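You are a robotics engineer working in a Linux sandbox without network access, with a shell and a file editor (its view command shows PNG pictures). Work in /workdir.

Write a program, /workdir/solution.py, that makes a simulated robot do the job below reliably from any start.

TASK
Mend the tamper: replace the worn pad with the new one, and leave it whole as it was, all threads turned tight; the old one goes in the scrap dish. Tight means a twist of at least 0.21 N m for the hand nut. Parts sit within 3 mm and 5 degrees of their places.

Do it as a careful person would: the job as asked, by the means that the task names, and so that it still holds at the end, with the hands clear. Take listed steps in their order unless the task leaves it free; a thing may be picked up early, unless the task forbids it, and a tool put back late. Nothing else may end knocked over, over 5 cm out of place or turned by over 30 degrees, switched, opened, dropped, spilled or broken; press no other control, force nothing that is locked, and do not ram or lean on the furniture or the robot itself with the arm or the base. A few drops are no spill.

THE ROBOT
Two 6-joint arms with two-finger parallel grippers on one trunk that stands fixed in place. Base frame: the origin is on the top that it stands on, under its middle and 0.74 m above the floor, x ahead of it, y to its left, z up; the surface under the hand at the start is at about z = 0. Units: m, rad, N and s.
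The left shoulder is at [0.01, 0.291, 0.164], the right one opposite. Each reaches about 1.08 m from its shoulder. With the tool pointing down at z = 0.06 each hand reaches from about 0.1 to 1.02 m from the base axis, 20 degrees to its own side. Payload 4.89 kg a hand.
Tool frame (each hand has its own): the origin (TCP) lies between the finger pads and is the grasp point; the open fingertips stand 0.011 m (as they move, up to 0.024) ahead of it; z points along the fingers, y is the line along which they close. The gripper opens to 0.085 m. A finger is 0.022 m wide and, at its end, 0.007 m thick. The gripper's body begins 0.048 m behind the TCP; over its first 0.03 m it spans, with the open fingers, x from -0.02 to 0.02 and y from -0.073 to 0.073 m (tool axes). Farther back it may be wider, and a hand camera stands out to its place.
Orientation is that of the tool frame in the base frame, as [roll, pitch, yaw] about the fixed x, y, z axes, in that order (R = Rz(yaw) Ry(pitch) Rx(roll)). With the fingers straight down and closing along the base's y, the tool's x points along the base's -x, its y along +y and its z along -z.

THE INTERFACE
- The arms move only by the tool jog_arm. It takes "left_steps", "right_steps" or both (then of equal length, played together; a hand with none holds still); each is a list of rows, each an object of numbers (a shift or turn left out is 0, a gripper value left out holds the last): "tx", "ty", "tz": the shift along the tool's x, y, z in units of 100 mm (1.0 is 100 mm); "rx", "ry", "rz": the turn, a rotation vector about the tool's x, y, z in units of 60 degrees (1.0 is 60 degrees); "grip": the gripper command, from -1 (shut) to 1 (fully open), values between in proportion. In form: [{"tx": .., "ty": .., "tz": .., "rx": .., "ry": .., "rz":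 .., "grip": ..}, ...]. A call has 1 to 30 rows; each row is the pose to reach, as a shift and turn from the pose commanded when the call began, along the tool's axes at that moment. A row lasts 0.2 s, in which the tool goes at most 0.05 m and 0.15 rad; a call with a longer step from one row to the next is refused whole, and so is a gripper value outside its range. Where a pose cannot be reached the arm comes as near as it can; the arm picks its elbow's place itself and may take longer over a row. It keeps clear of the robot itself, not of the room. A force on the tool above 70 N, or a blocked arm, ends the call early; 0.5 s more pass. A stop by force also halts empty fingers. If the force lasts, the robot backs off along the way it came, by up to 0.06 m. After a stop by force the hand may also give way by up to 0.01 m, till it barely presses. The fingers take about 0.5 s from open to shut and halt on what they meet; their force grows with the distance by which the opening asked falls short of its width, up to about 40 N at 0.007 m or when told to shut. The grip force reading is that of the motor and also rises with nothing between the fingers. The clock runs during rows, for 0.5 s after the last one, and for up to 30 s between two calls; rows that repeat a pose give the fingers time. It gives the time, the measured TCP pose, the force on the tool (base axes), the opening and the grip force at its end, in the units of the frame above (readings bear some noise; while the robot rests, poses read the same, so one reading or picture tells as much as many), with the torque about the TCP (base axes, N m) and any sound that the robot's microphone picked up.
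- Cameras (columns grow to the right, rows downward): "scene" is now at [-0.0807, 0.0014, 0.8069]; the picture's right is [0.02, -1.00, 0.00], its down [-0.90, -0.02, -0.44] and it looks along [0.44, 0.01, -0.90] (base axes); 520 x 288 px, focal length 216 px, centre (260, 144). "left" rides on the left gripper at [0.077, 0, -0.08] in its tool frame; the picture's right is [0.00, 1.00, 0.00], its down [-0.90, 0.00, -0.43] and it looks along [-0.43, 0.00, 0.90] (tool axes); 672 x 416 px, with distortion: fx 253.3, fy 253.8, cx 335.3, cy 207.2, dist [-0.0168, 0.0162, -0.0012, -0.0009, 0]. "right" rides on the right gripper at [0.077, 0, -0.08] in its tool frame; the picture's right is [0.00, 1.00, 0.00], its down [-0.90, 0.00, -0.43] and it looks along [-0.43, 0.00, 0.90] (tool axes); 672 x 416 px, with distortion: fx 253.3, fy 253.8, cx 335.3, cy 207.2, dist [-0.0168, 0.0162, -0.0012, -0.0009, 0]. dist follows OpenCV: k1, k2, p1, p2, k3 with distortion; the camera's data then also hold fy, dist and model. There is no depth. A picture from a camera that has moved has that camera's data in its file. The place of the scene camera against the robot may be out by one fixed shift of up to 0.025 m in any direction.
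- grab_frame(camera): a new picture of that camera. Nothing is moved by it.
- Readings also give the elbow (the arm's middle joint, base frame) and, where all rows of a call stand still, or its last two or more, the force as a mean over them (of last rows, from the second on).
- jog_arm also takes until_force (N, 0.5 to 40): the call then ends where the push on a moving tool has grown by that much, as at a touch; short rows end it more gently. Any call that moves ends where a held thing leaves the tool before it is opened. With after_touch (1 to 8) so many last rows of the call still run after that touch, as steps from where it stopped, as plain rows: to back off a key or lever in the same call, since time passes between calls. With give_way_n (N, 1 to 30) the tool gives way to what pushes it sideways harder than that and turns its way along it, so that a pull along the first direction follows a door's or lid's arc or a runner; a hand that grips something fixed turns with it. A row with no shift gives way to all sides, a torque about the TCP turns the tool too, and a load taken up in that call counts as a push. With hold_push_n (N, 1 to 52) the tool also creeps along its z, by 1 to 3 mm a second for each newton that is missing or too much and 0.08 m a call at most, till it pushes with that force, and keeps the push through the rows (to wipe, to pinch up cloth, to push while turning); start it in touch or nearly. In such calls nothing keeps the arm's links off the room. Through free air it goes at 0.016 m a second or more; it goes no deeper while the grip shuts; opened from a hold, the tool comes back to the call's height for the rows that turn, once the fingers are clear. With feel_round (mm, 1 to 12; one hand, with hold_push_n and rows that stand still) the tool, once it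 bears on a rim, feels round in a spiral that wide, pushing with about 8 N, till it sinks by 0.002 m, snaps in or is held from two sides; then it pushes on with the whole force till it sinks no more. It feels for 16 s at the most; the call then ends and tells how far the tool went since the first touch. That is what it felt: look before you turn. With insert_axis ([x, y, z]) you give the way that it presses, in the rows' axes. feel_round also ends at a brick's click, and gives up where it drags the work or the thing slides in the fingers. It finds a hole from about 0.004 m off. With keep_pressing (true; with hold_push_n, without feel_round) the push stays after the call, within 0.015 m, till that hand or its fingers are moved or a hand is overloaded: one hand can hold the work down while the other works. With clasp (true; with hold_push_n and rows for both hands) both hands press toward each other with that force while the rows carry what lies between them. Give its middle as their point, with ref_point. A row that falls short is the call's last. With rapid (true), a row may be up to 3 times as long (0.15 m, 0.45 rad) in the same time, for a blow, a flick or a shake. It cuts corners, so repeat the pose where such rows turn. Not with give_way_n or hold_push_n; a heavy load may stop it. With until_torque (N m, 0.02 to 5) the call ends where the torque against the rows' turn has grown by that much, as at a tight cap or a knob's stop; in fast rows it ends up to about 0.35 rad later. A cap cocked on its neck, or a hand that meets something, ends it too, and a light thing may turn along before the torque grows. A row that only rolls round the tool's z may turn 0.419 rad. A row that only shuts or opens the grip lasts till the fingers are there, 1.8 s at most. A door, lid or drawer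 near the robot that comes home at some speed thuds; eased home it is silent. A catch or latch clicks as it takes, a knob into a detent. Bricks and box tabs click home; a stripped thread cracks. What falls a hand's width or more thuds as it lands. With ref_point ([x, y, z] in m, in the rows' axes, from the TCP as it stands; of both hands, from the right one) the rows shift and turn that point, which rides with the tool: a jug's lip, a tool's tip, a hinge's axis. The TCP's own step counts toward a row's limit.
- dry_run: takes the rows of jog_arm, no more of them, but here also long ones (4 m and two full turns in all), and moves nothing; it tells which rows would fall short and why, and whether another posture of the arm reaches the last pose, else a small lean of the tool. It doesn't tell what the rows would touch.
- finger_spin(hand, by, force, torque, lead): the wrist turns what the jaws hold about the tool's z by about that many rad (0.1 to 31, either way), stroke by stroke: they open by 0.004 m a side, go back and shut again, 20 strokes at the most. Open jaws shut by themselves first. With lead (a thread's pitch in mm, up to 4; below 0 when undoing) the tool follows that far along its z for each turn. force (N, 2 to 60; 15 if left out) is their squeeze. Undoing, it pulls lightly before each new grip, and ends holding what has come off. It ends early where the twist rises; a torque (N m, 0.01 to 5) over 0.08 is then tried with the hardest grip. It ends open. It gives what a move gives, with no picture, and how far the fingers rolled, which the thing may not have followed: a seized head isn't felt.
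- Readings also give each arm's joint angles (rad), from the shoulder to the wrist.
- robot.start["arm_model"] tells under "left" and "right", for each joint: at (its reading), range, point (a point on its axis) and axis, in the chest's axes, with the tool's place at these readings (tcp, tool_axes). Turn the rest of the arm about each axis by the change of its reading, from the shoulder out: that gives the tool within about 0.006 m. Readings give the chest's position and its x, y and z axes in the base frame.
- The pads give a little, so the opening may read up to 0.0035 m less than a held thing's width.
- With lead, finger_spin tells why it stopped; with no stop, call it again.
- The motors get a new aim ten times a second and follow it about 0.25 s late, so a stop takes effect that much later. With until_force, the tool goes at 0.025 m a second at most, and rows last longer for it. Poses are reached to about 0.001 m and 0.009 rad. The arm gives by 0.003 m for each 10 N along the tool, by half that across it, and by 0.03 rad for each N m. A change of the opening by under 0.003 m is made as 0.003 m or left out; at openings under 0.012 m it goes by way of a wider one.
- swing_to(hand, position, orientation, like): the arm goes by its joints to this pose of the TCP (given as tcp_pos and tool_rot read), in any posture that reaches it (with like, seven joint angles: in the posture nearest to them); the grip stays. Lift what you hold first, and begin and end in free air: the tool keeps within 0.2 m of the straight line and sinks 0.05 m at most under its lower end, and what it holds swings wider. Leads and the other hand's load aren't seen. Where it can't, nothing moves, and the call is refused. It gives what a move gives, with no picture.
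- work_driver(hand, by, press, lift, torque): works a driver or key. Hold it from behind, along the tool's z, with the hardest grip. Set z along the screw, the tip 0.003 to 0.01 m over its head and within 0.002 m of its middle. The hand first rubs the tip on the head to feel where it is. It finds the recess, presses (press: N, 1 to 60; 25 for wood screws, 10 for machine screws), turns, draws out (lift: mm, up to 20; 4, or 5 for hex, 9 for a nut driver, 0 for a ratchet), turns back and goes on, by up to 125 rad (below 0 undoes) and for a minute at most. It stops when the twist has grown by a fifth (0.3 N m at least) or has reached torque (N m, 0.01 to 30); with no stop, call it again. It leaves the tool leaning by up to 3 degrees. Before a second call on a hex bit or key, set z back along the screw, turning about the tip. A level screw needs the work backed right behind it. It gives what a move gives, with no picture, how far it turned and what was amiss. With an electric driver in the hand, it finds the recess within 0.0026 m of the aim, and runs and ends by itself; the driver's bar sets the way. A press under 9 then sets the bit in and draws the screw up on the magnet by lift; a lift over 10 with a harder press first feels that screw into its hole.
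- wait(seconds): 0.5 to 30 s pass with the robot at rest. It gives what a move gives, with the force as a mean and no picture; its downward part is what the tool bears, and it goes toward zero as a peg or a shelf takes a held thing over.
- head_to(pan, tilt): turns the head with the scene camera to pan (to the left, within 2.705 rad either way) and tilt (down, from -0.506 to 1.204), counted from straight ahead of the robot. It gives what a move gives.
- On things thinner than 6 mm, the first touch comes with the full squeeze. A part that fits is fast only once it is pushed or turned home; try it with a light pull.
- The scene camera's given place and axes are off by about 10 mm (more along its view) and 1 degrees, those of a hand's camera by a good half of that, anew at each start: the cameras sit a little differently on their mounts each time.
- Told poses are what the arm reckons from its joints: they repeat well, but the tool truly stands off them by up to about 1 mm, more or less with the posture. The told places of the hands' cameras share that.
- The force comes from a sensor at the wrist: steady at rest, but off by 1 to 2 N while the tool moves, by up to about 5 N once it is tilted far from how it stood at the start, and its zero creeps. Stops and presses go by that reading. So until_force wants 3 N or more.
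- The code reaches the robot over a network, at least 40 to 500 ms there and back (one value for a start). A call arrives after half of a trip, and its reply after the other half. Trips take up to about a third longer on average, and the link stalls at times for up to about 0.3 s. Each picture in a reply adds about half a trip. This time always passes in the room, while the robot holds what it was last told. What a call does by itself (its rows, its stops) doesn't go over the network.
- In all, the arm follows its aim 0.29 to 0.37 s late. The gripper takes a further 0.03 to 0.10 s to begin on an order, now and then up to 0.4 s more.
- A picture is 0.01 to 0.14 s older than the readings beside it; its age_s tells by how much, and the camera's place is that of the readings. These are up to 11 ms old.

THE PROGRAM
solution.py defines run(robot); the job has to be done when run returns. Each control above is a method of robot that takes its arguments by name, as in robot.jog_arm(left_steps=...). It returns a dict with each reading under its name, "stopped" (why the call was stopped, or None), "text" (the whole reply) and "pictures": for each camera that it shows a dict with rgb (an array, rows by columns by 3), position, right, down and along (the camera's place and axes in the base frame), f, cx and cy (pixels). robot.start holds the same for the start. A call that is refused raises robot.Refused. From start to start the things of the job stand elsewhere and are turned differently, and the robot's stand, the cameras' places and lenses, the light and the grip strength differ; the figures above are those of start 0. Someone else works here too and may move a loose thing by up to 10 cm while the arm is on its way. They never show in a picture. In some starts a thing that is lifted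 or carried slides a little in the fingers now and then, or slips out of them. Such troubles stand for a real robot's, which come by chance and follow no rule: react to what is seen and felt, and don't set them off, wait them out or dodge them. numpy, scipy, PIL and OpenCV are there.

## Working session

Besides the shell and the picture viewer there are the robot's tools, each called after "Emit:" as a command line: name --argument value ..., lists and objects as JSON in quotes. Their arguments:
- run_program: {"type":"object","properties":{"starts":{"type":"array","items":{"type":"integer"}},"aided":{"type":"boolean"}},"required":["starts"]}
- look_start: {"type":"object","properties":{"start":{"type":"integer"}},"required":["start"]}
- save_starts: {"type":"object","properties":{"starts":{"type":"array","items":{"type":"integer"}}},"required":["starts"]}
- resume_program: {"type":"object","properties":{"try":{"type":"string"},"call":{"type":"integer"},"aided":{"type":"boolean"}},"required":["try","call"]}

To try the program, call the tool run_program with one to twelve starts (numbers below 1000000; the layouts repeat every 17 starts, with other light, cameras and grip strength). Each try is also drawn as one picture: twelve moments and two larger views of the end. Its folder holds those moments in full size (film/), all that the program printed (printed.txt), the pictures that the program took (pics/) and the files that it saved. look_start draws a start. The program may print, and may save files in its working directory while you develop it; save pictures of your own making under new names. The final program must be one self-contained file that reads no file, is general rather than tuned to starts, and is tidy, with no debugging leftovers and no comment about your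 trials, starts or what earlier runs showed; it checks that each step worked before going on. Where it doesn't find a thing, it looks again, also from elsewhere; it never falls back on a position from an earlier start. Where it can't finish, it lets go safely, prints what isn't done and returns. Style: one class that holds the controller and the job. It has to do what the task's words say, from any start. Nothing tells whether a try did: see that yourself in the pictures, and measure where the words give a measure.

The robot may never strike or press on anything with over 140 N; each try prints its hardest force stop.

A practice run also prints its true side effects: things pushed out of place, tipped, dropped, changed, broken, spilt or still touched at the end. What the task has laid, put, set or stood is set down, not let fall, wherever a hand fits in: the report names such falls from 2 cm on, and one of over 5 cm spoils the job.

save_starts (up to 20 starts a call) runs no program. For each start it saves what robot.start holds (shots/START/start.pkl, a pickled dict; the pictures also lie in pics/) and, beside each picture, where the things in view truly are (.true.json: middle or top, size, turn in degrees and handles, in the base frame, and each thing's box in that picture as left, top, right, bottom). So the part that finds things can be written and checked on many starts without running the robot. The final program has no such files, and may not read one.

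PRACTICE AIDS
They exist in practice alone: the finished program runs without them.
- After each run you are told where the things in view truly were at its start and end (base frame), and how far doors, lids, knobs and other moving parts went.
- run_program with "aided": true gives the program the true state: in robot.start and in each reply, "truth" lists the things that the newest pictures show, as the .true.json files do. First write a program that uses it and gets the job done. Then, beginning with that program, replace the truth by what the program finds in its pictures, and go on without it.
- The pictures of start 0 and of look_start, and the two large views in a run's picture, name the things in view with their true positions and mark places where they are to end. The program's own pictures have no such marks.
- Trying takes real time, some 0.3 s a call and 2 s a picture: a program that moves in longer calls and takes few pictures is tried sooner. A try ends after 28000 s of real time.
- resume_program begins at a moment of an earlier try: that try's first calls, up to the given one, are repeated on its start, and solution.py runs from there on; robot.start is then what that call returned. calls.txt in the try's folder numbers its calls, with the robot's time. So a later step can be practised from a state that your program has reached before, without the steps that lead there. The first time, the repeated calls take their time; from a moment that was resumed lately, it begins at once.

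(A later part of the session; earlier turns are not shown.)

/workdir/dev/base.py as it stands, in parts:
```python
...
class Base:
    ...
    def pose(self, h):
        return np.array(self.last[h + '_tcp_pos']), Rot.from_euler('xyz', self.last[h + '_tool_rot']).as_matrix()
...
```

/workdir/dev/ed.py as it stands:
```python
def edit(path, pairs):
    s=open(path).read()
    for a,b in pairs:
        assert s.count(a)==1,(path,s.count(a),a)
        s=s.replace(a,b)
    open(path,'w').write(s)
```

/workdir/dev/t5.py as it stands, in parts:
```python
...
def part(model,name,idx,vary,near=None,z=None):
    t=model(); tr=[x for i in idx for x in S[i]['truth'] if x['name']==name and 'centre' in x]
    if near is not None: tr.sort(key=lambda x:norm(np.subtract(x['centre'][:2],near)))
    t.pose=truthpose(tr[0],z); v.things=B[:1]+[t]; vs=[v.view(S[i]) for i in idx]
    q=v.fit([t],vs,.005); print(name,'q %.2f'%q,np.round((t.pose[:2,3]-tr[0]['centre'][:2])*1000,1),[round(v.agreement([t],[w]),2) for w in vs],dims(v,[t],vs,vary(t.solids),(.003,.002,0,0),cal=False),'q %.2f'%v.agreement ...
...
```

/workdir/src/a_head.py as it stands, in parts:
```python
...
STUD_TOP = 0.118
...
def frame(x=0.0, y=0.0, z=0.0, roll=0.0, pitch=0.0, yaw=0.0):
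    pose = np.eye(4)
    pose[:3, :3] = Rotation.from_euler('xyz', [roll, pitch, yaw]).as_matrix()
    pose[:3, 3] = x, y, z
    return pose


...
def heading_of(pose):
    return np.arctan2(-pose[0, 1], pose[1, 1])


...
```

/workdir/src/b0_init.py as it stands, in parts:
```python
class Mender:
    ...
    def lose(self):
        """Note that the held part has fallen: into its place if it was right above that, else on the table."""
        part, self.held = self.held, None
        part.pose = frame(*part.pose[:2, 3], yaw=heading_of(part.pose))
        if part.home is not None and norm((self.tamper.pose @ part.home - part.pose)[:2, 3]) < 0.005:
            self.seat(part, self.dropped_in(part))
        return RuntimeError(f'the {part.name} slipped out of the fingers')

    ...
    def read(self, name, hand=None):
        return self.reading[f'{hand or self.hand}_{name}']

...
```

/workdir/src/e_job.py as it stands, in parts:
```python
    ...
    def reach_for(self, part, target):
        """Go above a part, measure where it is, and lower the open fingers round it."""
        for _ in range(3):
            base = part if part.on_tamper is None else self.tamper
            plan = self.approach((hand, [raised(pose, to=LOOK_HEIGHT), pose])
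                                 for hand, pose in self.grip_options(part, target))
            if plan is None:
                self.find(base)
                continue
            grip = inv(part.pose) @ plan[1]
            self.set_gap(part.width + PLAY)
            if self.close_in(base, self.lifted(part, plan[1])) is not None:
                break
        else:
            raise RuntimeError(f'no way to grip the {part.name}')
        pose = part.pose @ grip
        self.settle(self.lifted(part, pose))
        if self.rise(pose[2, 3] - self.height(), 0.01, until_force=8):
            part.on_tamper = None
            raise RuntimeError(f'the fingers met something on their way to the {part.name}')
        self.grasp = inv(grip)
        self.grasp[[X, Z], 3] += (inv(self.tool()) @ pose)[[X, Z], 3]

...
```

```bash
cd /workdir && awk '$1>=512 && $1<=572' /tmp/mock_0.log | cut -c1-180 | head -70
```

```text
 514.2     !! approach(<generator object Mender) RuntimeError('the new pad slipped out of the fingers')
 514.2 recover()
 515.7  set_gap(0.04) -> None right <0.2530 0.0040 0.2400 h90.0 t0.0> F [0, 0, 0.0] T 0 g 0.04
 516.9  rise(0, 0.01, until_force=30) -> False right <0.2530 0.0040 0.2400 h90.0 t0.0> F [0, 0, 0.0] T 0 g 0.04
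 516.9 bring(new pad, tamper)
 516.9  reach_for(new pad, tamper)
 516.9   approach(<generator object Mender)
 516.9    in_reach([<0.2530 0.0037 0.2400 h90.0 t0.0> <0.2530 0.0037 0.0697 h90.0 t0.0>]) -> True
 518.4   .. -> [<0.2530 0.0037 0.2400 h90.0 t0.0> <0.2530 0.0037 0.0697 h90.0 t0.0>] right <0.2530 0.0040 0.2400 h90.0 t0.0> F [0, 0, 0.0] T 0 g 0.04
 519.9   set_gap(0.032) -> None right <0.2530 0.0040 0.2400 h90.0 t0.0> F [0, 0, 0.0] T 0 g 0.032
 519.9   refine(tamper, [view]) -> 0.8975 <0.2670 0.0280 0.0000 h-120.0 t0.0>
 521.7   move(<0.2530 0.0037 0.1907 h90.0 t0.0>) -> False right <0.2530 0.0040 0.1910 h90.0 t0.0> F [0, 0, 0.0] T 0 g 0.032
 521.7   refine(tamper, [view view], 0.002) -> 0.9015 <0.2670 0.0280 0.0000 h-120.0 t0.0>
 523.3   settle(<0.2530 0.0037 0.1907 h90.0 t0.0>) -> None right <0.2530 0.0040 0.1910 h90.0 t0.0> F [0, 0, 0.0] T 0 g 0.032
 526.9   rise(-0.1213, 0.01, until_force=8) -> False right <0.2530 0.0040 0.0700 h90.0 t0.0> F [0, 0, 0.0] T 0 g 0.032
 528.4  set_gap(0) -> None right <0.2530 0.0040 0.0700 h90.0 t0.0> F [0, 0, 0.0] T 0 g 0.0
 528.4  !! bring(new pad, tamper) RuntimeError('the fingers did not close on the new pad')
 528.4 recover()
 529.9  set_gap(0.04) -> None right <0.2530 0.0040 0.0700 h90.0 t0.0> F [0, 0, 0.0] T 0 g 0.04
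 533.1  rise(0.1, 0.01, until_force=30) -> False right <0.2530 0.0040 0.1700 h90.0 t0.0> F [0, 0, 0.0] T 0 g 0.04
 533.1 bring(new pad, tamper)
 533.1  reach_for(new pad, tamper)
 533.1   approach(<generator object Mender)
 533.1    in_reach([3]) -> True
 534.8   .. -> [<0.2530 0.0037 0.2400 h90.0 t0.0> <0.2530 0.0037 0.0697 h90.0 t0.0>] right <0.2530 0.0040 0.2400 h90.0 t0.0> F [0, 0, 0.0] T 0 g 0.04
 536.3   set_gap(0.032) -> None right <0.2530 0.0040 0.2400 h90.0 t0.0> F [0, 0, 0.0] T 0 g 0.032
 536.3   refine(new pad, [view]) -> 0.001205 <0.2530 0.0037 0.0150 h-120.0 t0.0>
 536.3   find(new pad, [])
 536.3    approach(<generator object Mender)
 536.3     in_reach([5]) -> True
 539.0    .. -> [<0.3223 -0.0363 0.2600 h60.0 t0.0>] right <0.3220 -0.0360 0.2600 h60.0 t0.0> F [0, 0, 0.0] T 0 g 0.032
 539.0    approach(<generator object Mender)
 539.0     in_reach([4]) -> True
 541.5    .. -> [<0.1837 0.0437 0.2600 h60.0 t0.0>] right <0.1840 0.0440 0.2600 h60.0 t0.0> F [0, 0, 0.0] T 0 g 0.032
 541.5    recognise(new pad, [view view]) -> True <0.2391 0.0329 0.0220 h-0.0 t0.0>
 541.5   find(new pad, []) -> None <0.2391 0.0329 0.0220 h-0.0 t0.0>
 541.5   approach(<generator object Mender)
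 541.5    in_reach([3]) -> True
 543.6   .. -> [<0.2391 0.0329 0.2400 h60.0 t0.0> <0.2391 0.0329 0.0767 h60.0 t0.0>] right <0.2390 0.0330 0.2400 h60.0 t0.0> F [0, 0, 0.0] T 0 g 0.032
 545.1   set_gap(0.032) -> None right <0.2390 0.0330 0.2400 h60.0 t0.0> F [0, 0, 0.0] T 0 g 0.032
 545.1   refine(new pad, [view]) -> 0.9261 <0.2390 0.0329 0.0220 h-0.0 t0.0>
 546.9   move(<0.2390 0.0329 0.1907 h60.0 t0.0>) -> False right <0.2390 0.0330 0.1910 h60.0 t0.0> F [0, 0, 0.0] T 0 g 0.032
 546.9   refine(new pad, [view view], 0.002) -> 0.9462 <0.2390 0.0328 0.0220 h-0.0 t0.0>
 548.5   settle(<0.2390 0.0328 0.1907 h60.0 t0.0>) -> None right <0.2390 0.0330 0.1910 h60.0 t0.0> F [0, 0, 0.0] T 0 g 0.032
 551.9   rise(-0.1143, 0.01, until_force=8) -> False right <0.2390 0.0330 0.0770 h60.0 t0.0> F [0, 0, 0.0] T 0 g 0.032
 553.4  set_gap(0) -> None right <0.2390 0.0330 0.0770 h60.0 t0.0> F [0, 0, 0.0] T 0 g 0.014
 553.4  lift(new pad)
 554.4   rise(0.1137, 0.01, until_force=15) -> True right <0.2390 0.0330 0.0860 h60.0 t0.0> F [0, 0, 0.0] T 0 g 0.014
 554.4   !! lift(new pad) RuntimeError('the new pad sticks')
 554.4 recover()
 555.9  set_gap(0.04) -> None right <0.2390 0.0330 0.0860 h60.0 t0.0> F [0, 0, 0.0] T 0 g 0.04
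 558.7  rise(0.084, 0.01, until_force=30) -> False right <0.2390 0.0330 0.1700 h60.0 t0.0> F [0, 0, 0.0] T 0 g 0.04
 558.7 bring(new pad, tamper)
 558.7  reach_for(new pad, tamper)
 558.7   approach(<generator object Mender)
 558.7    in_reach([6]) -> True
 561.0   .. -> [<0.2390 0.0329 0.2400 h30.0 t0.0> <0.2390 0.0329 0.0547 h30.0 t0.0>] right <0.2390 0.0330 0.2400 h30.0 t0.0> F [0, 0, 0.0] T 0 g 0.04
 562.5   set_gap(0.032) -> None right <0.2390 0.0330 0.2400 h30.0 t0.0> F [0, 0, 0.0] T 0 g 0.032
 562.5   refine(new pad, [view]) -> 0.8311 <0.2389 0.0328 0.0000 h0.0 t0.0>
 564.7   move(<0.2389 0.0328 0.1147 h30.0 t0.0>) -> False right <0.2390 0.0330 0.1150 h30.0 t0.0> F [0, 0, 0.0] T 0 g 0.032
 564.7   refine(new pad, [view view], 0.002) -> 0.9242 <0.2389 0.0329 0.0000 h0.0 t0.0>
 566.3   settle(<0.2389 0.0329 0.1147 h30.0 t0.0>) -> None right <0.2390 0.0330 0.1150 h30.0 t0.0> F [0, 0, 0.0] T 0 g 0.032
 568.7   rise(-0.0603, 0.01, until_force=8) -> False right <0.2390 0.0330 0.0550 h30.0 t0.0> F [0, 0, 0.0] T 0 g 0.032
 570.2  set_gap(0) -> None right <0.2390 0.0330 0.0550 h30.0 t0.0> F [0, 0, 0.0] T 0 g 0.014
 570.2  lift(new pad)
 571.2   rise(0.06, 0.01, until_force=15) -> True right <0.2390 0.0330 0.0650 h30.0 t0.0> F [0, 0, 0.0] T 0 g 0.014
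 571.2   !! lift(new pad) RuntimeError('the new pad sticks')
 571.2 recover()
```

```bash
cd /workdir && cat > /tmp/e.py <<'E'
exec(open('/workdir/dev/ed.py').read())
edit('/workdir/src/b0_init.py',[("""        \"\"\"Note that the held part has fallen: into its place if it was right above that, else on the table.\"\"\"
        part, self.held = self.held, None
        part.pose = frame(*part.pose[:2, 3], yaw=heading_of(part.pose))
        if part.home is not None and norm((self.tamper.pose @ part.home - part.pose)[:2, 3]) < 0.005:
""","""        \"\"\"Note that the held part has fallen: into its place if it was on its way in or out, else on the table.\"\"\"
        part, self.held = self.held, None
        low = part.pose[2, 3] < STUD_TOP + 0.005
        part.pose = frame(*part.pose[:2, 3], yaw=heading_of(part.pose))
        if low and part.home is not None and norm((self.tamper.pose @ part.home - part.pose)[:2, 3]) < 0.005:
""")])
edit('/workdir/src/e_job.py',[("""        else:
            raise RuntimeError(f'no way to grip the {part.name}')
""","""        else:
            part.on_tamper = None
            raise RuntimeError(f'no way to grip the {part.name}')
""")])
E
python3 /tmp/e.py; python3 dev/mock.py 0 | cut -c1-300; python3 dev/build.py trace tail
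```

```text
The tamper is mended.
LAYOUT 0 OK sim 951 s, 386 calls, 69 pics, real 34 s setbacks []
1239 lines
```

Emit:
run_program --starts '[34,36,37,38,40,42,43,45,46,48,49,50]' --aided true

```text
start 34: the program ran to its end; ended at 928 s after 518 calls; force stops 0; side effects: none; picture: runs/012_start34/film.png
truly, at the start (base frame, m): setting plate middle [0.267, 0.028, 0.059], turned -120.0 degrees; pad middle [0.309, 0.1, 0.046], turned -120.0 degrees; pad middle [0.281, 0.052, 0.046], turned -120.0 degrees; pad middle [0.138, 0.306, 0.031], turned 80.0 degrees; pad middle [0.226, -0.045, 0.046], turned -120.0 degrees; guide bar middle [0.267, 0.028, 0.058], turned -120.0 degrees; top bar middle [0.267, 0.028, 0.095], turned -120.0 degrees; hand nut middle [0.334, 0.145, 0.11], turned -120.0 degrees; hand nut middle [0.2, -0.09, 0.11], turned -120.0 degrees; worn pad middle [0.254, 0.003, 0.046], turned -120.0 degrees; scrap dish top [0.259, -0.265, 0.004], turned -112.0 degrees; tamper leaflet middle [0.562, 0.147, 0.133], turned -104.0 degrees
truly, at the end (base frame, m): setting plate middle [0.267, 0.027, 0.059], turned -120.0 degrees; pad middle [0.309, 0.1, 0.046], turned -120.0 degrees; pad middle [0.281, 0.052, 0.046], turned -120.0 degrees; pad middle [0.252, 0.002, 0.046], turned 25.0 degrees; pad middle [0.225, -0.045, 0.046], turned -120.0 degrees; guide bar middle [0.267, 0.027, 0.058], turned -120.0 degrees; top bar middle [0.267, 0.027, 0.095], turned -120.0 degrees; hand nut middle [0.334, 0.144, 0.11], turned 129.0 degrees; hand nut middle [0.199, -0.09, 0.11], turned 137.0 degrees; worn pad middle [0.26, -0.266, 0.035], turned -172.0 degrees; scrap dish top [0.259, -0.265, 0.004], turned -112.0 degrees
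The tamper is mended.
t=928 0 setbacks

start 36: the program ran to its end; ended at 1219 s after 564 calls; force stops 0; side effects: none; picture: runs/012_start36/film.png
truly, at the start (base frame, m): setting plate middle [0.278, 0.047, 0.059], turned -106.0 degrees; pad middle [0.301, 0.127, 0.046], turned -106.0 degrees; pad middle [0.286, 0.073, 0.046], turned -106.0 degrees; pad middle [0.27, 0.348, 0.031], turned 84.0 degrees; pad middle [0.255, -0.034, 0.046], turned -106.0 degrees; guide bar middle [0.278, 0.047, 0.058], turned -106.0 degrees; top bar middle [0.278, 0.047, 0.095], turned -106.0 degrees; hand nut middle [0.314, 0.176, 0.11], turned -106.0 degrees; hand nut middle [0.241, -0.083, 0.11], turned -106.0 degrees; worn pad middle [0.27, 0.02, 0.046], turned -106.0 degrees; scrap dish top [0.281, -0.226, 0.004], turned -101.0 degrees; tamper leaflet middle [0.528, 0.144, 0.133], turned -93.0 degrees
truly, at the end (base frame, m): setting plate middle [0.277, 0.047, 0.059], turned -106.0 degrees; pad middle [0.3, 0.128, 0.046], turned -106.0 degrees; pad middle [0.285, 0.074, 0.046], turned -106.0 degrees; pad middle [0.269, 0.021, 0.046], turned 69.0 degrees; pad middle [0.254, -0.034, 0.046], turned -106.0 degrees; guide bar middle [0.277, 0.047, 0.058], turned -106.0 degrees; top bar middle [0.277, 0.047, 0.095], turned -106.0 degrees; spacer middle [0.313, 0.177, 0.076], turned -106.0 degrees; hand nut middle [0.313, 0.177, 0.11], turned 124.0 degrees; hand nut middle [0.241, -0.083, 0.11], turned -96.0 degrees; worn pad middle [0.281, -0.226, 0.035], turned -162.0 degrees; scrap dish top [0.281, -0.226, 0.004], turned -101.0 degrees
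The tamper is mended.
t=1219 1 setbacks

start 37: the program ran to its end; ended at 1109 s after 518 calls; force stops 0; side effects: none; picture: runs/012_start37/film.png
truly, at the start (base frame, m): setting plate middle [0.406, 0.088, 0.059], turned -91.0 degrees; pad middle [0.408, 0.172, 0.046], turned -91.0 degrees; pad middle [0.407, 0.116, 0.046], turned -91.0 degrees; pad middle [0.27, 0.17, 0.031], turned -134.0 degrees; pad middle [0.404, 0.004, 0.046], turned -91.0 degrees; guide bar middle [0.406, 0.088, 0.058], turned -91.0 degrees; top bar middle [0.406, 0.088, 0.095], turned -91.0 degrees; hand nut middle [0.409, 0.223, 0.11], turned -91.0 degrees; hand nut middle [0.403, -0.047, 0.11], turned -91.0 degrees; worn pad middle [0.406, 0.06, 0.046], turned -91.0 degrees; scrap dish top [0.265, -0.095, 0.004], turned -107.0 degrees; tamper leaflet middle [0.66, 0.188, 0.133], turned -92.0 degrees; guide bushes carton middle [0.695, 0.62, 0.03], turned -86.0 degrees; scrap dish middle [0.265, -0.095, 0.013], turned -107.0 degrees
truly, at the end (base frame, m): setting plate middle [0.405, 0.088, 0.059], turned -91.0 degrees; pad middle [0.407, 0.172, 0.046], turned -91.0 degrees; pad middle [0.406, 0.116, 0.046], turned -91.0 degrees; pad middle [0.405, 0.061, 0.046], turned -135.0 degrees; pad middle [0.404, 0.004, 0.046], turned -91.0 degrees; guide bar middle [0.405, 0.089, 0.058], turned -91.0 degrees; top bar middle [0.405, 0.089, 0.095], turned -91.0 degrees; spacer middle [0.409, 0.223, 0.076], turned 179.0 degrees; hand nut middle [0.408, 0.223, 0.11], turned -139.0 degrees; hand nut middle [0.403, -0.047, 0.11], turned 42.0 degrees; worn pad middle [0.266, -0.095, 0.035], turned -106.0 degrees; scrap dish top [0.265, -0.095, 0.004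], turned -107.0 degrees
The tamper is mended.
t=1108 0 setbacks

start 38: the program ran to its end; ended at 981 s after 539 calls; force stops 0; side effects: none; picture: runs/012_start38/film.png
truly, at the start (base frame, m): setting plate middle [0.228, 0.056, 0.059], turned -116.0 degrees; pad middle [0.265, 0.132, 0.046], turned -116.0 degrees; pad middle [0.24, 0.081, 0.046], turned -116.0 degrees; pad middle [0.35, 0.288, 0.031], turned 98.0 degrees; pad middle [0.191, -0.019, 0.046], turned -116.0 degrees; guide bar middle [0.228, 0.056, 0.058], turned -116.0 degrees; top bar middle [0.228, 0.056, 0.095], turned -116.0 degrees; hand nut middle [0.288, 0.177, 0.11], turned -116.0 degrees; hand nut middle [0.168, -0.065, 0.11], turned -116.0 degrees; worn pad middle [0.215, 0.031, 0.046], turned -116.0 degrees; scrap dish top [0.309, -0.259, 0.004], turned -108.0 degrees; tamper leaflet middle [0.523, 0.009, 0.133], turned -98.0 degrees; scrap dish middle [0.309, -0.259, 0.013], turned -108.0 degrees
truly, at the end (base frame, m): setting plate middle [0.227, 0.057, 0.059], turned -116.0 degrees; pad middle [0.264, 0.132, 0.046], turned -116.0 degrees; pad middle [0.239, 0.082, 0.046], turned -116.0 degrees; pad middle [0.214, 0.032, 0.046], turned 12.0 degrees; pad middle [0.19, -0.019, 0.046], turned -116.0 degrees; guide bar middle [0.226, 0.057, 0.058], turned -116.0 degrees; top bar middle [0.226, 0.057, 0.095], turned -116.0 degrees; spacer middle [0.287, 0.177, 0.076], turned 63.0 degrees; hand nut middle [0.287, 0.178, 0.11], turned 42.0 degrees; hand nut middle [0.167, -0.064, 0.11], turned -98.0 degrees; worn pad middle [0.31, -0.258, 0.035], turned -168.0 degrees; scrap dish top [0.309, -0.259, 0.004], turned -108.0 degrees
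The tamper is mended.
t=981 1 setbacks

start 40: the program ran to its end; ended at 959 s after 521 calls; force stops 0; side effects: none; picture: runs/012_start40/film.png
truly, at the start (base frame, m): setting plate middle [0.278, 0.18, 0.059], turned -55.0 degrees; pad middle [0.23, 0.249, 0.046], turned -55.0 degrees; pad middle [0.262, 0.203, 0.046], turned -55.0 degrees; pad middle [0.2, 0.447, 0.031], turned 5.0 degrees; pad middle [0.326, 0.111, 0.046], turned -55.0 degrees; guide bar middle [0.278, 0.18, 0.058], turned -55.0 degrees; top bar middle [0.278, 0.18, 0.095], turned -55.0 degrees; hand nut middle [0.201, 0.291, 0.11], turned -55.0 degrees; hand nut middle [0.355, 0.069, 0.11], turned -55.0 degrees; worn pad middle [0.294, 0.157, 0.046], turned -55.0 degrees; scrap dish top [0.121, -0.188, 0.004], turned -105.0 degrees; tamper leaflet middle [0.585, 0.047, 0.133], turned -94.0 degrees
truly, at the end (base frame, m): setting plate middle [0.277, 0.18, 0.059], turned -55.0 degrees; pad middle [0.23, 0.249, 0.046], turned -55.0 degrees; pad middle [0.261, 0.203, 0.046], turned -55.0 degrees; pad middle [0.293, 0.157, 0.046], turned -20.0 degrees; pad middle [0.325, 0.111, 0.046], turned -55.0 degrees; guide bar middle [0.277, 0.18, 0.058], turned -55.0 degrees; top bar middle [0.277, 0.18, 0.095], turned -56.0 degrees; hand nut middle [0.2, 0.291, 0.11], turned -12.0 degrees; hand nut middle [0.354, 0.069, 0.11], turned 142.0 degrees; worn pad middle [0.123, -0.189, 0.035], turned -75.0 degrees; scrap dish top [0.121, -0.188, 0.004], turned -105.0 degrees
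The tamper is mended.
t=959 0 setbacks

start 42: the program ran to its end; ended at 1284 s after 715 calls; force stops 0; side effects: none; picture: runs/012_start42/film.png
truly, at the start (base frame, m): setting plate middle [0.262, 0.09, 0.059], turned -163.0 degrees; guide bar middle [0.262, 0.09, 0.058], turned -163.0 degrees; top bar middle [0.262, 0.09, 0.095], turned -163.0 degrees; spacer middle [0.391, 0.13, 0.076], turned -163.0 degrees; hand nut middle [0.391, 0.13, 0.11], turned -163.0 degrees; hand nut middle [0.133, 0.051, 0.11], turned -163.0 degrees; scrap dish top [0.223, -0.179, 0.004], turned -114.0 degrees; guide bushes carton middle [0.695, 0.57, 0.03], turned -86.0 degrees; tamper leaflet middle [0.603, 0.14, 0.133], turned -81.0 degrees
truly, at the end (base frame, m): setting plate middle [0.261, 0.091, 0.059], turned -163.0 degrees; pad middle [0.342, 0.115, 0.046], turned -163.0 degrees; pad middle [0.288, 0.099, 0.046], turned -163.0 degrees; pad middle [0.235, 0.083, 0.046], turned 28.0 degrees; pad middle [0.181, 0.067, 0.046], turned -163.0 degrees; guide bar middle [0.262, 0.091, 0.058], turned -163.0 degrees; top bar middle [0.262, 0.091, 0.095], turned -163.0 degrees; spacer middle [0.39, 0.13, 0.076], turned 131.0 degrees; spacer middle [0.132, 0.052, 0.076], turned 167.0 degrees; hand nut middle [0.391, 0.13, 0.11], turned -34.0 degrees; hand nut middle [0.132, 0.052, 0.11], turned 22.0 degrees; worn pad middle [0.223, -0.177, 0.035], turned 161.0 degrees; scrap dish top [0.223, -0.179, 0.004], turned -114.0 degrees
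The tamper is mended.
t=1284 4 setbacks

start 43: the program ran to its end; ended at 1037 s after 581 calls; force stops 0; side effects: none; picture: runs/012_start43/film.png
truly, at the start (base frame, m): setting plate middle [0.249, -0.04, 0.059], turned -26.0 degrees; pad middle [0.305, 0.108, 0.031], turned 91.0 degrees; pad middle [0.325, -0.076, 0.046], turned -26.0 degrees; guide bar middle [0.249, -0.04, 0.058], turned -26.0 degrees; top bar middle [0.249, -0.04, 0.095], turned -26.0 degrees; spacer middle [0.371, -0.098, 0.076], turned -26.0 degrees; hand nut middle [0.128, 0.019, 0.11], turned -26.0 degrees; hand nut middle [0.371, -0.098, 0.11], turned -26.0 degrees; worn pad middle [0.275, -0.052, 0.046], turned -26.0 degrees; scrap dish top [0.251, -0.349, 0.004], turned -94.0 degrees; tamper leaflet middle [0.601, -0.151, 0.133], turned -109.0 degrees; scrap dish middle [0.251, -0.349, 0.013], turned -94.0 degrees
truly, at the end (base frame, m): setting plate middle [0.249, -0.039, 0.059], turned -26.0 degrees; pad middle [0.174, -0.003, 0.046], turned -26.0 degrees; guide bar middle [0.249, -0.039, 0.058], turned -26.0 degrees; top bar middle [0.25, -0.04, 0.095], turned -25.0 degrees; spacer middle [0.128, 0.018, 0.076], turned -56.0 degrees; hand nut middle [0.127, 0.019, 0.11], turned -52.0 degrees; hand nut middle [0.371, -0.098, 0.11], turned 142.0 degrees; worn pad middle [0.252, -0.349, 0.035], turned -34.0 degrees; scrap dish top [0.251, -0.349, 0.004], turned -94.0 degrees
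The tamper is mended.
t=1036 0 setbacks

start 45: the program ran to its end; ended at 1034 s after 561 calls; force stops 0; side effects: none; picture: runs/012_start45/film.png
truly, at the start (base frame, m): setting plate middle [0.259, 0.113, 0.059], turned -112.0 degrees; pad middle [0.291, 0.191, 0.046], turned -112.0 degrees; pad middle [0.247, 0.326, 0.031], turned -111.0 degrees; pad middle [0.228, 0.035, 0.046], turned -112.0 degrees; guide bar middle [0.259, 0.113, 0.058], turned -112.0 degrees; top bar middle [0.259, 0.113, 0.095], turned -112.0 degrees; hand nut middle [0.31, 0.238, 0.11], turned -112.0 degrees; hand nut middle [0.208, -0.012, 0.11], turned -112.0 degrees; scrap dish top [0.206, -0.167, 0.004], turned -97.0 degrees; tamper leaflet middle [0.571, 0.161, 0.133], turned -93.0 degrees
truly, at the end (base frame, m): setting plate middle [0.259, 0.114, 0.059], turned -112.0 degrees; pad middle [0.291, 0.191, 0.046], turned -112.0 degrees; pad middle [0.269, 0.139, 0.046], turned -112.0 degrees; pad middle [0.248, 0.088, 0.046], turned -133.0 degrees; pad middle [0.227, 0.036, 0.046], turned -112.0 degrees; guide bar middle [0.259, 0.113, 0.058], turned -112.0 degrees; top bar middle [0.258, 0.114, 0.095], turned -112.0 degrees; spacer middle [0.31, 0.239, 0.076], turned 158.0 degrees; hand nut middle [0.31, 0.239, 0.11], turned -98.0 degrees; hand nut middle [0.208, -0.011, 0.11], turned 172.0 degrees; worn pad middle [0.207, -0.167, 0.035], turned -127.0 degrees; scrap dish top [0.206, -0.167, 0.004], turned -97.0 degrees
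The tamper is mended.
t=1034 1 setbacks

start 46: the program ran to its end; ended at 1197 s after 592 calls; force stops 0; side effects: none; picture: runs/012_start46/film.png
truly, at the start (base frame, m): setting plate middle [0.402, 0.114, 0.059], turned -73.0 degrees; pad middle [0.378, 0.195, 0.046], turned -73.0 degrees; pad middle [0.394, 0.141, 0.046], turned -73.0 degrees; pad middle [0.244, 0.389, 0.031], turned -34.0 degrees; pad middle [0.426, 0.034, 0.046], turned -73.0 degrees; guide bar middle [0.402, 0.114, 0.058], turned -73.0 degrees; top bar middle [0.402, 0.114, 0.095], turned -73.0 degrees; hand nut middle [0.364, 0.244, 0.11], turned -73.0 degrees; hand nut middle [0.441, -0.015, 0.11], turned -73.0 degrees; worn pad middle [0.41, 0.087, 0.046], turned -73.0 degrees; scrap dish top [0.217, 0.155, 0.004], turned 92.0 degrees; tamper leaflet middle [0.624, 0.203, 0.133], turned -87.0 degrees
truly, at the end (base frame, m): setting plate middle [0.401, 0.114, 0.059], turned -74.0 degrees; pad middle [0.378, 0.195, 0.046], turned -74.0 degrees; pad middle [0.394, 0.141, 0.046], turned -74.0 degrees; pad middle [0.409, 0.087, 0.046], turned -78.0 degrees; pad middle [0.425, 0.033, 0.046], turned -74.0 degrees; guide bar middle [0.401, 0.114, 0.058], turned -74.0 degrees; top bar middle [0.401, 0.114, 0.095], turned -74.0 degrees; hand nut middle [0.363, 0.244, 0.11], turned 91.0 degrees; hand nut middle [0.44, -0.015, 0.11], turned -146.0 degrees; worn pad middle [0.216, 0.157, 0.035], turned -42.0 degrees; scrap dish top [0.214, 0.155, 0.004], turned 92.0 degrees
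The tamper is mended.
t=1197 3 setbacks

start 48: the program ran to its end; ended at 1059 s after 531 calls; force stops 0; side effects: none; picture: runs/012_start48/film.png
truly, at the start (base frame, m): setting plate middle [0.229, 0.066, 0.059], turned -74.0 degrees; pad middle [0.206, 0.147, 0.046], turned -74.0 degrees; pad middle [0.221, 0.093, 0.046], turned -74.0 degrees; pad middle [0.421, 0.253, 0.031], turned -118.0 degrees; pad middle [0.252, -0.015, 0.046], turned -74.0 degrees; guide bar middle [0.229, 0.066, 0.058], turned -74.0 degrees; top bar middle [0.229, 0.066, 0.095], turned -74.0 degrees; hand nut middle [0.192, 0.196, 0.11], turned -74.0 degrees; hand nut middle [0.266, -0.064, 0.11], turned -74.0 degrees; worn pad middle [0.236, 0.039, 0.046], turned -74.0 degrees; scrap dish top [0.349, -0.208, 0.004], turned -119.0 degrees; tamper leaflet middle [0.622, 0.151, 0.133], turned -82.0 degrees
truly, at the end (base frame, m): setting plate middle [0.228, 0.066, 0.059], turned -74.0 degrees; pad middle [0.205, 0.146, 0.046], turned -74.0 degrees; pad middle [0.221, 0.092, 0.046], turned -74.0 degrees; pad middle [0.236, 0.038, 0.046], turned -162.0 degrees; pad middle [0.251, -0.015, 0.046], turned -74.0 degrees; guide bar middle [0.229, 0.065, 0.058], turned -74.0 degrees; top bar middle [0.229, 0.066, 0.095], turned -74.0 degrees; hand nut middle [0.191, 0.195, 0.11], turned 170.0 degrees; hand nut middle [0.265, -0.064, 0.11], turned 148.0 degrees; worn pad middle [0.349, -0.207, 0.035], turned -119.0 degrees; scrap dish top [0.349, -0.208, 0.004], turned -119.0 degrees
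The tamper is mended.
t=1059 0 setbacks

start 49: the program ran to its end; ended at 965 s after 522 calls; force stops 0; side effects: none; picture: runs/012_start49/film.png
truly, at the start (base frame, m): setting plate middle [0.263, 0.018, 0.059], turned -130.0 degrees; pad middle [0.317, 0.082, 0.046], turned -130.0 degrees; pad middle [0.281, 0.039, 0.046], turned -130.0 degrees; pad middle [0.271, 0.246, 0.031], turned -53.0 degrees; pad middle [0.208, -0.046, 0.046], turned -130.0 degrees; guide bar middle [0.263, 0.018, 0.058], turned -130.0 degrees; top bar middle [0.263, 0.018, 0.095], turned -130.0 degrees; spacer middle [0.35, 0.12, 0.076], turned -130.0 degrees; hand nut middle [0.35, 0.12, 0.11], turned -130.0 degrees; hand nut middle [0.175, -0.085, 0.11], turned -130.0 degrees; worn pad middle [0.244, -0.004, 0.046], turned -130.0 degrees; scrap dish top [0.238, -0.269, 0.004], turned -79.0 degrees; tamper leaflet middle [0.576, 0.036, 0.133], turned -106.0 degrees
truly, at the end (base frame, m): setting plate middle [0.262, 0.018, 0.059], turned -130.0 degrees; pad middle [0.316, 0.082, 0.046], turned -130.0 degrees; pad middle [0.28, 0.039, 0.046], turned -130.0 degrees; pad middle [0.243, -0.003, 0.046], turned -68.0 degrees; pad middle [0.207, -0.046, 0.046], turned -130.0 degrees; guide bar middle [0.262, 0.018, 0.058], turned -130.0 degrees; top bar middle [0.261, 0.018, 0.095], turned -130.0 degrees; hand nut middle [0.349, 0.121, 0.11], turned -87.0 degrees; hand nut middle [0.175, -0.085, 0.11], turned 61.0 degrees; worn pad middle [0.237, -0.269, 0.035], turned -134.0 degrees; scrap dish top [0.238, -0.269, 0.004], turned -79.0 degrees
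The tamper is mended.
t=965 1 setbacks

start 50: the program ran to its end; ended at 815 s after 554 calls; force stops 0; side effects: none; picture: runs/012_start50/film.png
truly, at the start (base frame, m): setting plate middle [0.218, 0.095, 0.059], turned -85.0 degrees; pad middle [0.211, 0.178, 0.046], turned -85.0 degrees; pad middle [0.216, 0.123, 0.046], turned -85.0 degrees; pad middle [0.358, 0.065, 0.031], turned 3.0 degrees; pad middle [0.226, 0.011, 0.046], turned -85.0 degrees; guide bar middle [0.218, 0.095, 0.058], turned -85.0 degrees; top bar middle [0.218, 0.095, 0.095], turned -85.0 degrees; hand nut middle [0.206, 0.229, 0.11], turned -85.0 degrees; hand nut middle [0.23, -0.04, 0.11], turned -85.0 degrees; worn pad middle [0.221, 0.067, 0.046], turned -85.0 degrees; scrap dish top [0.185, -0.243, 0.004], turned -75.0 degrees; tamper leaflet middle [0.595, -0.036, 0.133], turned -91.0 degrees
truly, at the end (base frame, m): setting plate middle [0.218, 0.095, 0.059], turned -85.0 degrees; pad middle [0.211, 0.178, 0.046], turned -85.0 degrees; pad middle [0.216, 0.123, 0.046], turned -85.0 degrees; pad middle [0.358, 0.065, 0.031], turned 3.0 degrees; pad middle [0.226, 0.011, 0.046], turned -85.0 degrees; guide bar middle [0.116, 0.12, 0.006], turned -85.0 degrees; top bar middle [0.38, -0.145, 0.007], turned -115.0 degrees; spacer middle [0.285, 0.217, 0.012], turned 5.0 degrees; spacer middle [0.142, -0.121, 0.012], turned -85.0 degrees; hand nut middle [0.428, 0.145, 0.009], turned -68.0 degrees; hand nut middle [0.308, -0.119, 0.009], turned 10.0 degrees; worn pad middle [0.332, -0.024, 0.031], turned -115.0 degrees; scrap dish top [0.185, -0.243, 0.004], turned -75.0 degrees
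Stopped: no way to grip the worn pad. Not done: put the worn pad in the scrap dish, fit the new pad, build the tamper up.
t=815 8 setbacks
```

```bash
cd /workdir; for k in 34 36 37 38 40 42 43 45 46 48 49 50; do echo "== $k"; grep '!!' runs/012_start$k/log.txt | cut -c1-170; grep -c "feel_round" runs/012_start$k/raw.txt; done
```

```text
== 34
0
== 36
1067.9    !! screw_on(hand nut, <0.3143 0.1772 0.1286 h138.2 t0.0>) RuntimeError('the hand nut does not catch its thread')
1
== 37
1
== 38
 710.5  !! bring(hand nut, tamper) RuntimeError('the fingers did not close on the hand nut')
0
== 40
3
== 42
 576.6    !! rise(0.06, 0.01, until_force=15) RuntimeError('the new pad slipped out of the fingers')
 840.6    !! carry_to(tamper) RuntimeError('no way to set the top bar down')
 874.2    !! rise(0.06, 0.01, until_force=15) RuntimeError('the top bar slipped out of the fingers')
 925.4    !! carry_to(tamper) RuntimeError('no way to set the top bar down')
1
== 43
1
== 45
 743.2    !! screw_on(hand nut, <0.2085 -0.0106 0.1279 h100.8 t0.0>) RuntimeError('the hand nut does not catch its thread')
1
== 46
 536.5    !! rise(0.1206, 0.01, until_force=15) RuntimeError('the worn pad slipped out of the fingers')
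 739.9    !! rise(0.06, 0.01, until_force=15) RuntimeError('the spacer slipped out of the fingers')
 815.4  !! bring(spacer, tamper) RuntimeError('the spacer has to be stood on the table first')
0
== 48
1
== 49
 515.2    !! rise(0.06, 0.01, until_force=15) RuntimeError('the new pad slipped out of the fingers')
3
== 50
 521.2    !! carry_to(scrap dish) RuntimeError('no way to set the worn pad down')
 578.8   !! reach_for(worn pad, scrap dish) RuntimeError('no way to grip the worn pad')
 615.5   !! reach_for(worn pad, scrap dish) RuntimeError('no way to grip the worn pad')
 652.0   !! reach_for(worn pad, scrap dish) RuntimeError('no way to grip the worn pad')
 688.8   !! reach_for(worn pad, scrap dish) RuntimeError('no way to grip the worn pad')
 722.5   !! reach_for(worn pad, scrap dish) RuntimeError('no way to grip the worn pad')
 756.7   !! reach_for(worn pad, scrap dish) RuntimeError('no way to grip the worn pad')
 808.1   !! reach_for(worn pad, scrap dish) RuntimeError('no way to grip the worn pad')
0
```

View /workdir/runs/012_start50/film.png

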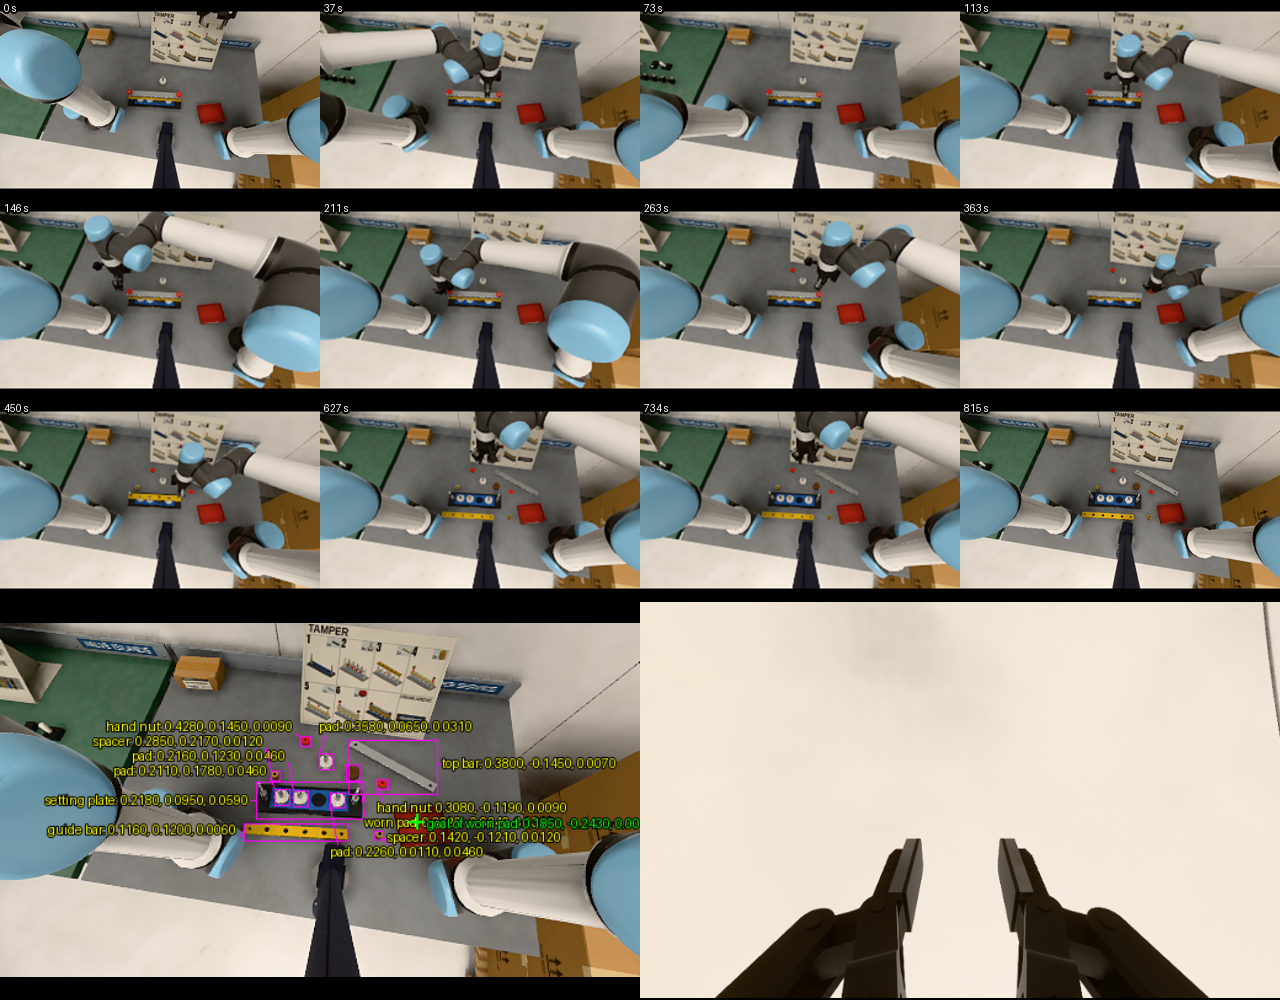

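```bash
cd /workdir && awk '$1>=495 && $1<=600' runs/012_start50/log.txt | cut -c1-200 | head -90
```

```text
 495.7   set_gap(0.048) -> None right <0.1163 0.1200 0.0261 h95.2 t0.2> F [0.1, 0.0, 0.5] T -0.01 g 0.048
 497.1   rise(0.06) -> False right <0.1162 0.1197 0.0859 h95.2 t0.2> F [0.1, 0.1, -0.4] T 0.01 g 0.048
 497.1 worn_pad()
 497.1  approach(<generator object Mender)
 497.1   in_reach([7]) -> True
 499.8  .. -> [<0.2981 0.1025 0.2600 h60.0 t0.0>] right <0.2987 0.1032 0.2595 h60.2 t0.1> F [0.2, 0.4, 0.2] T -0.02 g 0.048
 499.8  LOOK 38 call 256 leaflet d(-3.0 -0.0 0.0) y0.5 t0
 499.8 CALL 256
 499.8 bring(worn pad, scrap dish)
 499.8  reach_for(worn pad, scrap dish)
 499.8   approach(<generator object Mender)
 499.8    in_reach([4]) -> True
 502.1   .. -> [<0.2209 0.0675 0.2400 h65.1 t0.0> <0.2209 0.0675 0.0697 h65.1 t0.0>] right <0.2208 0.0667 0.2404 h65.1 t0.3> F [0.5, 0.3, 0.1] T 0.0 g 0.048
 503.4   set_gap(0.032) -> None right <0.2208 0.0667 0.2403 h65.1 t0.3> F [0.6, 0.2, 0.3] T -0.01 g 0.0319
 503.4   LOOK 39 call 260 leaflet d(-3.0 -0.0 0.0) y0.5 t0
 503.4   refine(tamper, [view]) -> 0.9636 <0.2184 0.0952 0.0000 h-84.8 t0.0>
 505.2   move(<0.2209 0.0673 0.1907 h65.2 t0.0>) -> False right <0.2205 0.0689 0.1897 h65.1 t0.2> F [0.4, 0.1, 0.6] T 0.01 g 0.0319
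 505.2   LOOK 40 call 262 leaflet d(-3.0 -0.0 0.0) y0.5 t0
 505.2   refine(tamper, [view view], 0.002) -> 0.9619 <0.2184 0.0951 0.0000 h-84.8 t0.0>
 508.2   settle(<0.2209 0.0672 0.1907 h65.2 t0.0>) -> None right <0.2205 0.0676 0.1908 h65.1 t0.2> F [0.1, 0.2, 0.1] T 0.01 g 0.0319
 514.1   rise(-0.1211, 0.01, until_force=8) -> False right <0.2207 0.0681 0.0700 h65.1 t0.2> F [0.6, 0.2, 0.8] T 0.01 g 0.0319
 515.3  set_gap(0) -> None right <0.2207 0.0681 0.0701 h65.1 t0.1> F [0.2, 0.0, 1.1] T -0.01 g 0.0141
 515.3  lift(worn pad)
 521.2   rise(0.1206, 0.01, until_force=15) -> False right <0.2206 0.0672 0.1910 h65.1 t0.2> F [0.3, 0.4, -1.2] T 0.0 g 0.0141
 521.2  lay_down(scrap dish)
 521.2   carry_to(scrap dish)
 521.2    approach(<generator object Mender)
 521.2     in_reach([10]) -> False
 521.2     in_reach([18]) -> False
 521.2     in_reach([10]) -> False
 521.2     in_reach([22]) -> False
 521.2     in_reach([12]) -> False
 521.2     in_reach([26]) -> False
 521.2     in_reach([16]) -> False
 521.2     in_reach([30]) -> False
 521.2    .. -> None right <0.2206 0.0672 0.1910 h65.1 t0.2> F [0.3, 0.4, -1.2] T 0.0 g 0.0141
 521.2    !! carry_to(scrap dish) RuntimeError('no way to set the worn pad down')
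 521.2 recover()
 521.2  lift(worn pad)
 524.4   rise(0, 0.01, until_force=15) -> False right <0.2206 0.0672 0.1909 h65.1 t0.2> F [0.3, 0.1, -1.1] T 0.0 g 0.0141
 524.4  lay_down()
 524.4   carry_to(None)
 524.4    approach(<generator object Mender)
 524.4     in_reach([6]) -> True
 526.7    .. -> [<0.3326 -0.0236 0.1150 h35.1 t0.0> <0.3326 -0.0236 0.0550 h35.1 t0.0>] right <0.3328 -0.0230 0.1146 h35.0 t0.6> F [0.1, -0.1, -0.6] T 0.0 g 0.0141
 533.4   rise(-0.055, 0.002, until_force=5) -> False right <0.3329 -0.0230 0.0593 h35.0 t0.6> F [0.3, 0.5, -0.3] T 0.01 g 0.0141
 535.2   rise(-0.0183, 0.002, until_force=5) -> True right <0.3327 -0.0231 0.0553 h35.0 t0.5> F [0.4, 0.4, 0.8] T 0.02 g 0.0141
 536.4   set_gap(0.032) -> None right <0.3327 -0.0231 0.0553 h35.0 t0.5> F [0.3, 0.4, 0.4] T 0.02 g 0.0319
 537.9   rise(0.06) -> False right <0.3322 -0.0232 0.1152 h35.0 t0.5> F [0.4, 0.0, -0.3] T 0.0 g 0.0319
 537.9 CALL 282
 537.9 bring(worn pad, scrap dish)
 537.9  reach_for(worn pad, scrap dish)
 537.9   approach(<generator object Mender)
 537.9    in_reach([5]) -> True
 540.0   .. -> [<0.3320 -0.0240 0.2400 h35.2 t0.0> <0.3320 -0.0240 0.0547 h35.2 t0.0>] right <0.3334 -0.0243 0.2407 h35.0 t0.2> F [0.1, 0.0, -0.4] T -0.01 g 0.0319
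 541.0   set_gap(0.032) -> None right <0.3335 -0.0242 0.2406 h35.0 t0.2> F [0.3, 0.2, -0.3] T -0.01 g 0.0319
 541.0   LOOK 41 call 286 leaflet d(-3.0 -0.0 0.0) y0.5 t0
 541.0   refine(worn pad, [view]) -> 0.6009 <0.3319 -0.0234 0.0000 h-114.9 t0.0>
 543.2   move(<0.3319 -0.0234 0.1147 h35.2 t0.0>) -> False right <0.3305 -0.0233 0.1140 h35.0 t0.2> F [0.1, 0.3, 0.4] T 0.01 g 0.0319
 543.2   LOOK 42 call 288 leaflet d(-3.0 -0.0 0.0) y0.5 t0
 543.2   refine(worn pad, [view view], 0.002) -> 0.4532 <0.3319 -0.0234 0.0000 h-114.9 t0.0>
 543.2   find(worn pad, [])
 543.2    approach(<generator object Mender)
 543.2     in_reach([5]) -> True
 545.9    .. -> [<0.4045 -0.0571 0.2600 h30.0 t0.0>] right <0.4060 -0.0572 0.2599 h30.4 t0.4> F [-0.2, 0.1, -0.4] T 0.02 g 0.0319
 545.9    LOOK 43 call 291 leaflet d(-3.0 -0.0 0.0) y0.5 t0
 545.9    approach(<generator object Mender)
 545.9     in_reach([5]) -> True
 548.6    .. -> [<0.2593 0.0102 0.2600 h60.0 t0.0>] right <0.2593 0.0108 0.2589 h59.6 t0.3> F [0.7, 0.1, 0.0] T -0.01 g 0.0319
 548.6    LOOK 44 call 294 leaflet d(-3.0 -0.0 0.0) y0.5 t0
 548.6    recognise(worn pad, [view view]) -> True <0.3321 -0.0232 0.0000 h-0.0 t0.0>
 548.6   find(worn pad, []) -> None <0.3321 -0.0232 0.0000 h-0.0 t0.0>
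 548.6   approach(<generator object Mender)
 548.6    in_reach([5]) -> True
 551.6   .. -> [<0.3321 -0.0232 0.2400 h35.2 t0.0> <0.3321 -0.0232 0.0547 h35.2 t0.0>] right <0.3324 -0.0229 0.2399 h35.0 t0.2> F [-0.1, 0.6, -0.6] T 0.0 g 0.0319
 552.7   set_gap(0.032) -> None right <0.3322 -0.0229 0.2399 h35.1 t0.2> F [-0.2, 0.3, -0.3] T 0.0 g 0.0319
 552.7   LOOK 45 call 298 leaflet d(-3.0 -0.0 0.0) y0.5 t0
 552.7   refine(worn pad, [view]) -> 0.6071 <0.3317 -0.0234 0.0000 h-0.0 t0.0>
 554.9   move(<0.3317 -0.0234 0.1147 h35.2 t0.0>) -> False right <0.3320 -0.0226 0.1144 h35.1 t0.2> F [0.2, -0.1, 0.5] T 0.01 g 0.0319
 554.9   LOOK 46 call 300 leaflet d(-3.0 -0.0 0.0) y0.5 t0
 554.9   refine(worn pad, [view view], 0.002) -> 0.4702 <0.3317 -0.0234 0.0000 h-0.0 t0.0>
 554.9   find(worn pad, [])
 554.9    approach(<generator object Mender)
 554.9     in_reach([5]) -> True
 557.6    .. -> [<0.3317 0.0566 0.2600 h30.0 t0.0>] right <0.3318 0.0565 0.2606 h30.4 t0.1> F [0.3, 0.1, -0.1] T -0.01 g 0.0319
 557.6    LOOK 47 call 303 leaflet d(-3.0 -0.0 0.0) y0.5 t0
 557.6    approach(<generator object Mender)
 557.6     in_reach([4]) -> True
 560.1    .. -> [<0.3317 -0.1034 0.2600 h30.0 t0.0>] right <0.3307 -0.1039 0.2597 h29.9 t0.2> F [0.1, 0.5, 0.4] T -0.01 g 0.0319
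 560.1    LOOK 48 call 306 leaflet d(-3.0 -0.0 0.0) y0.5 t0
```

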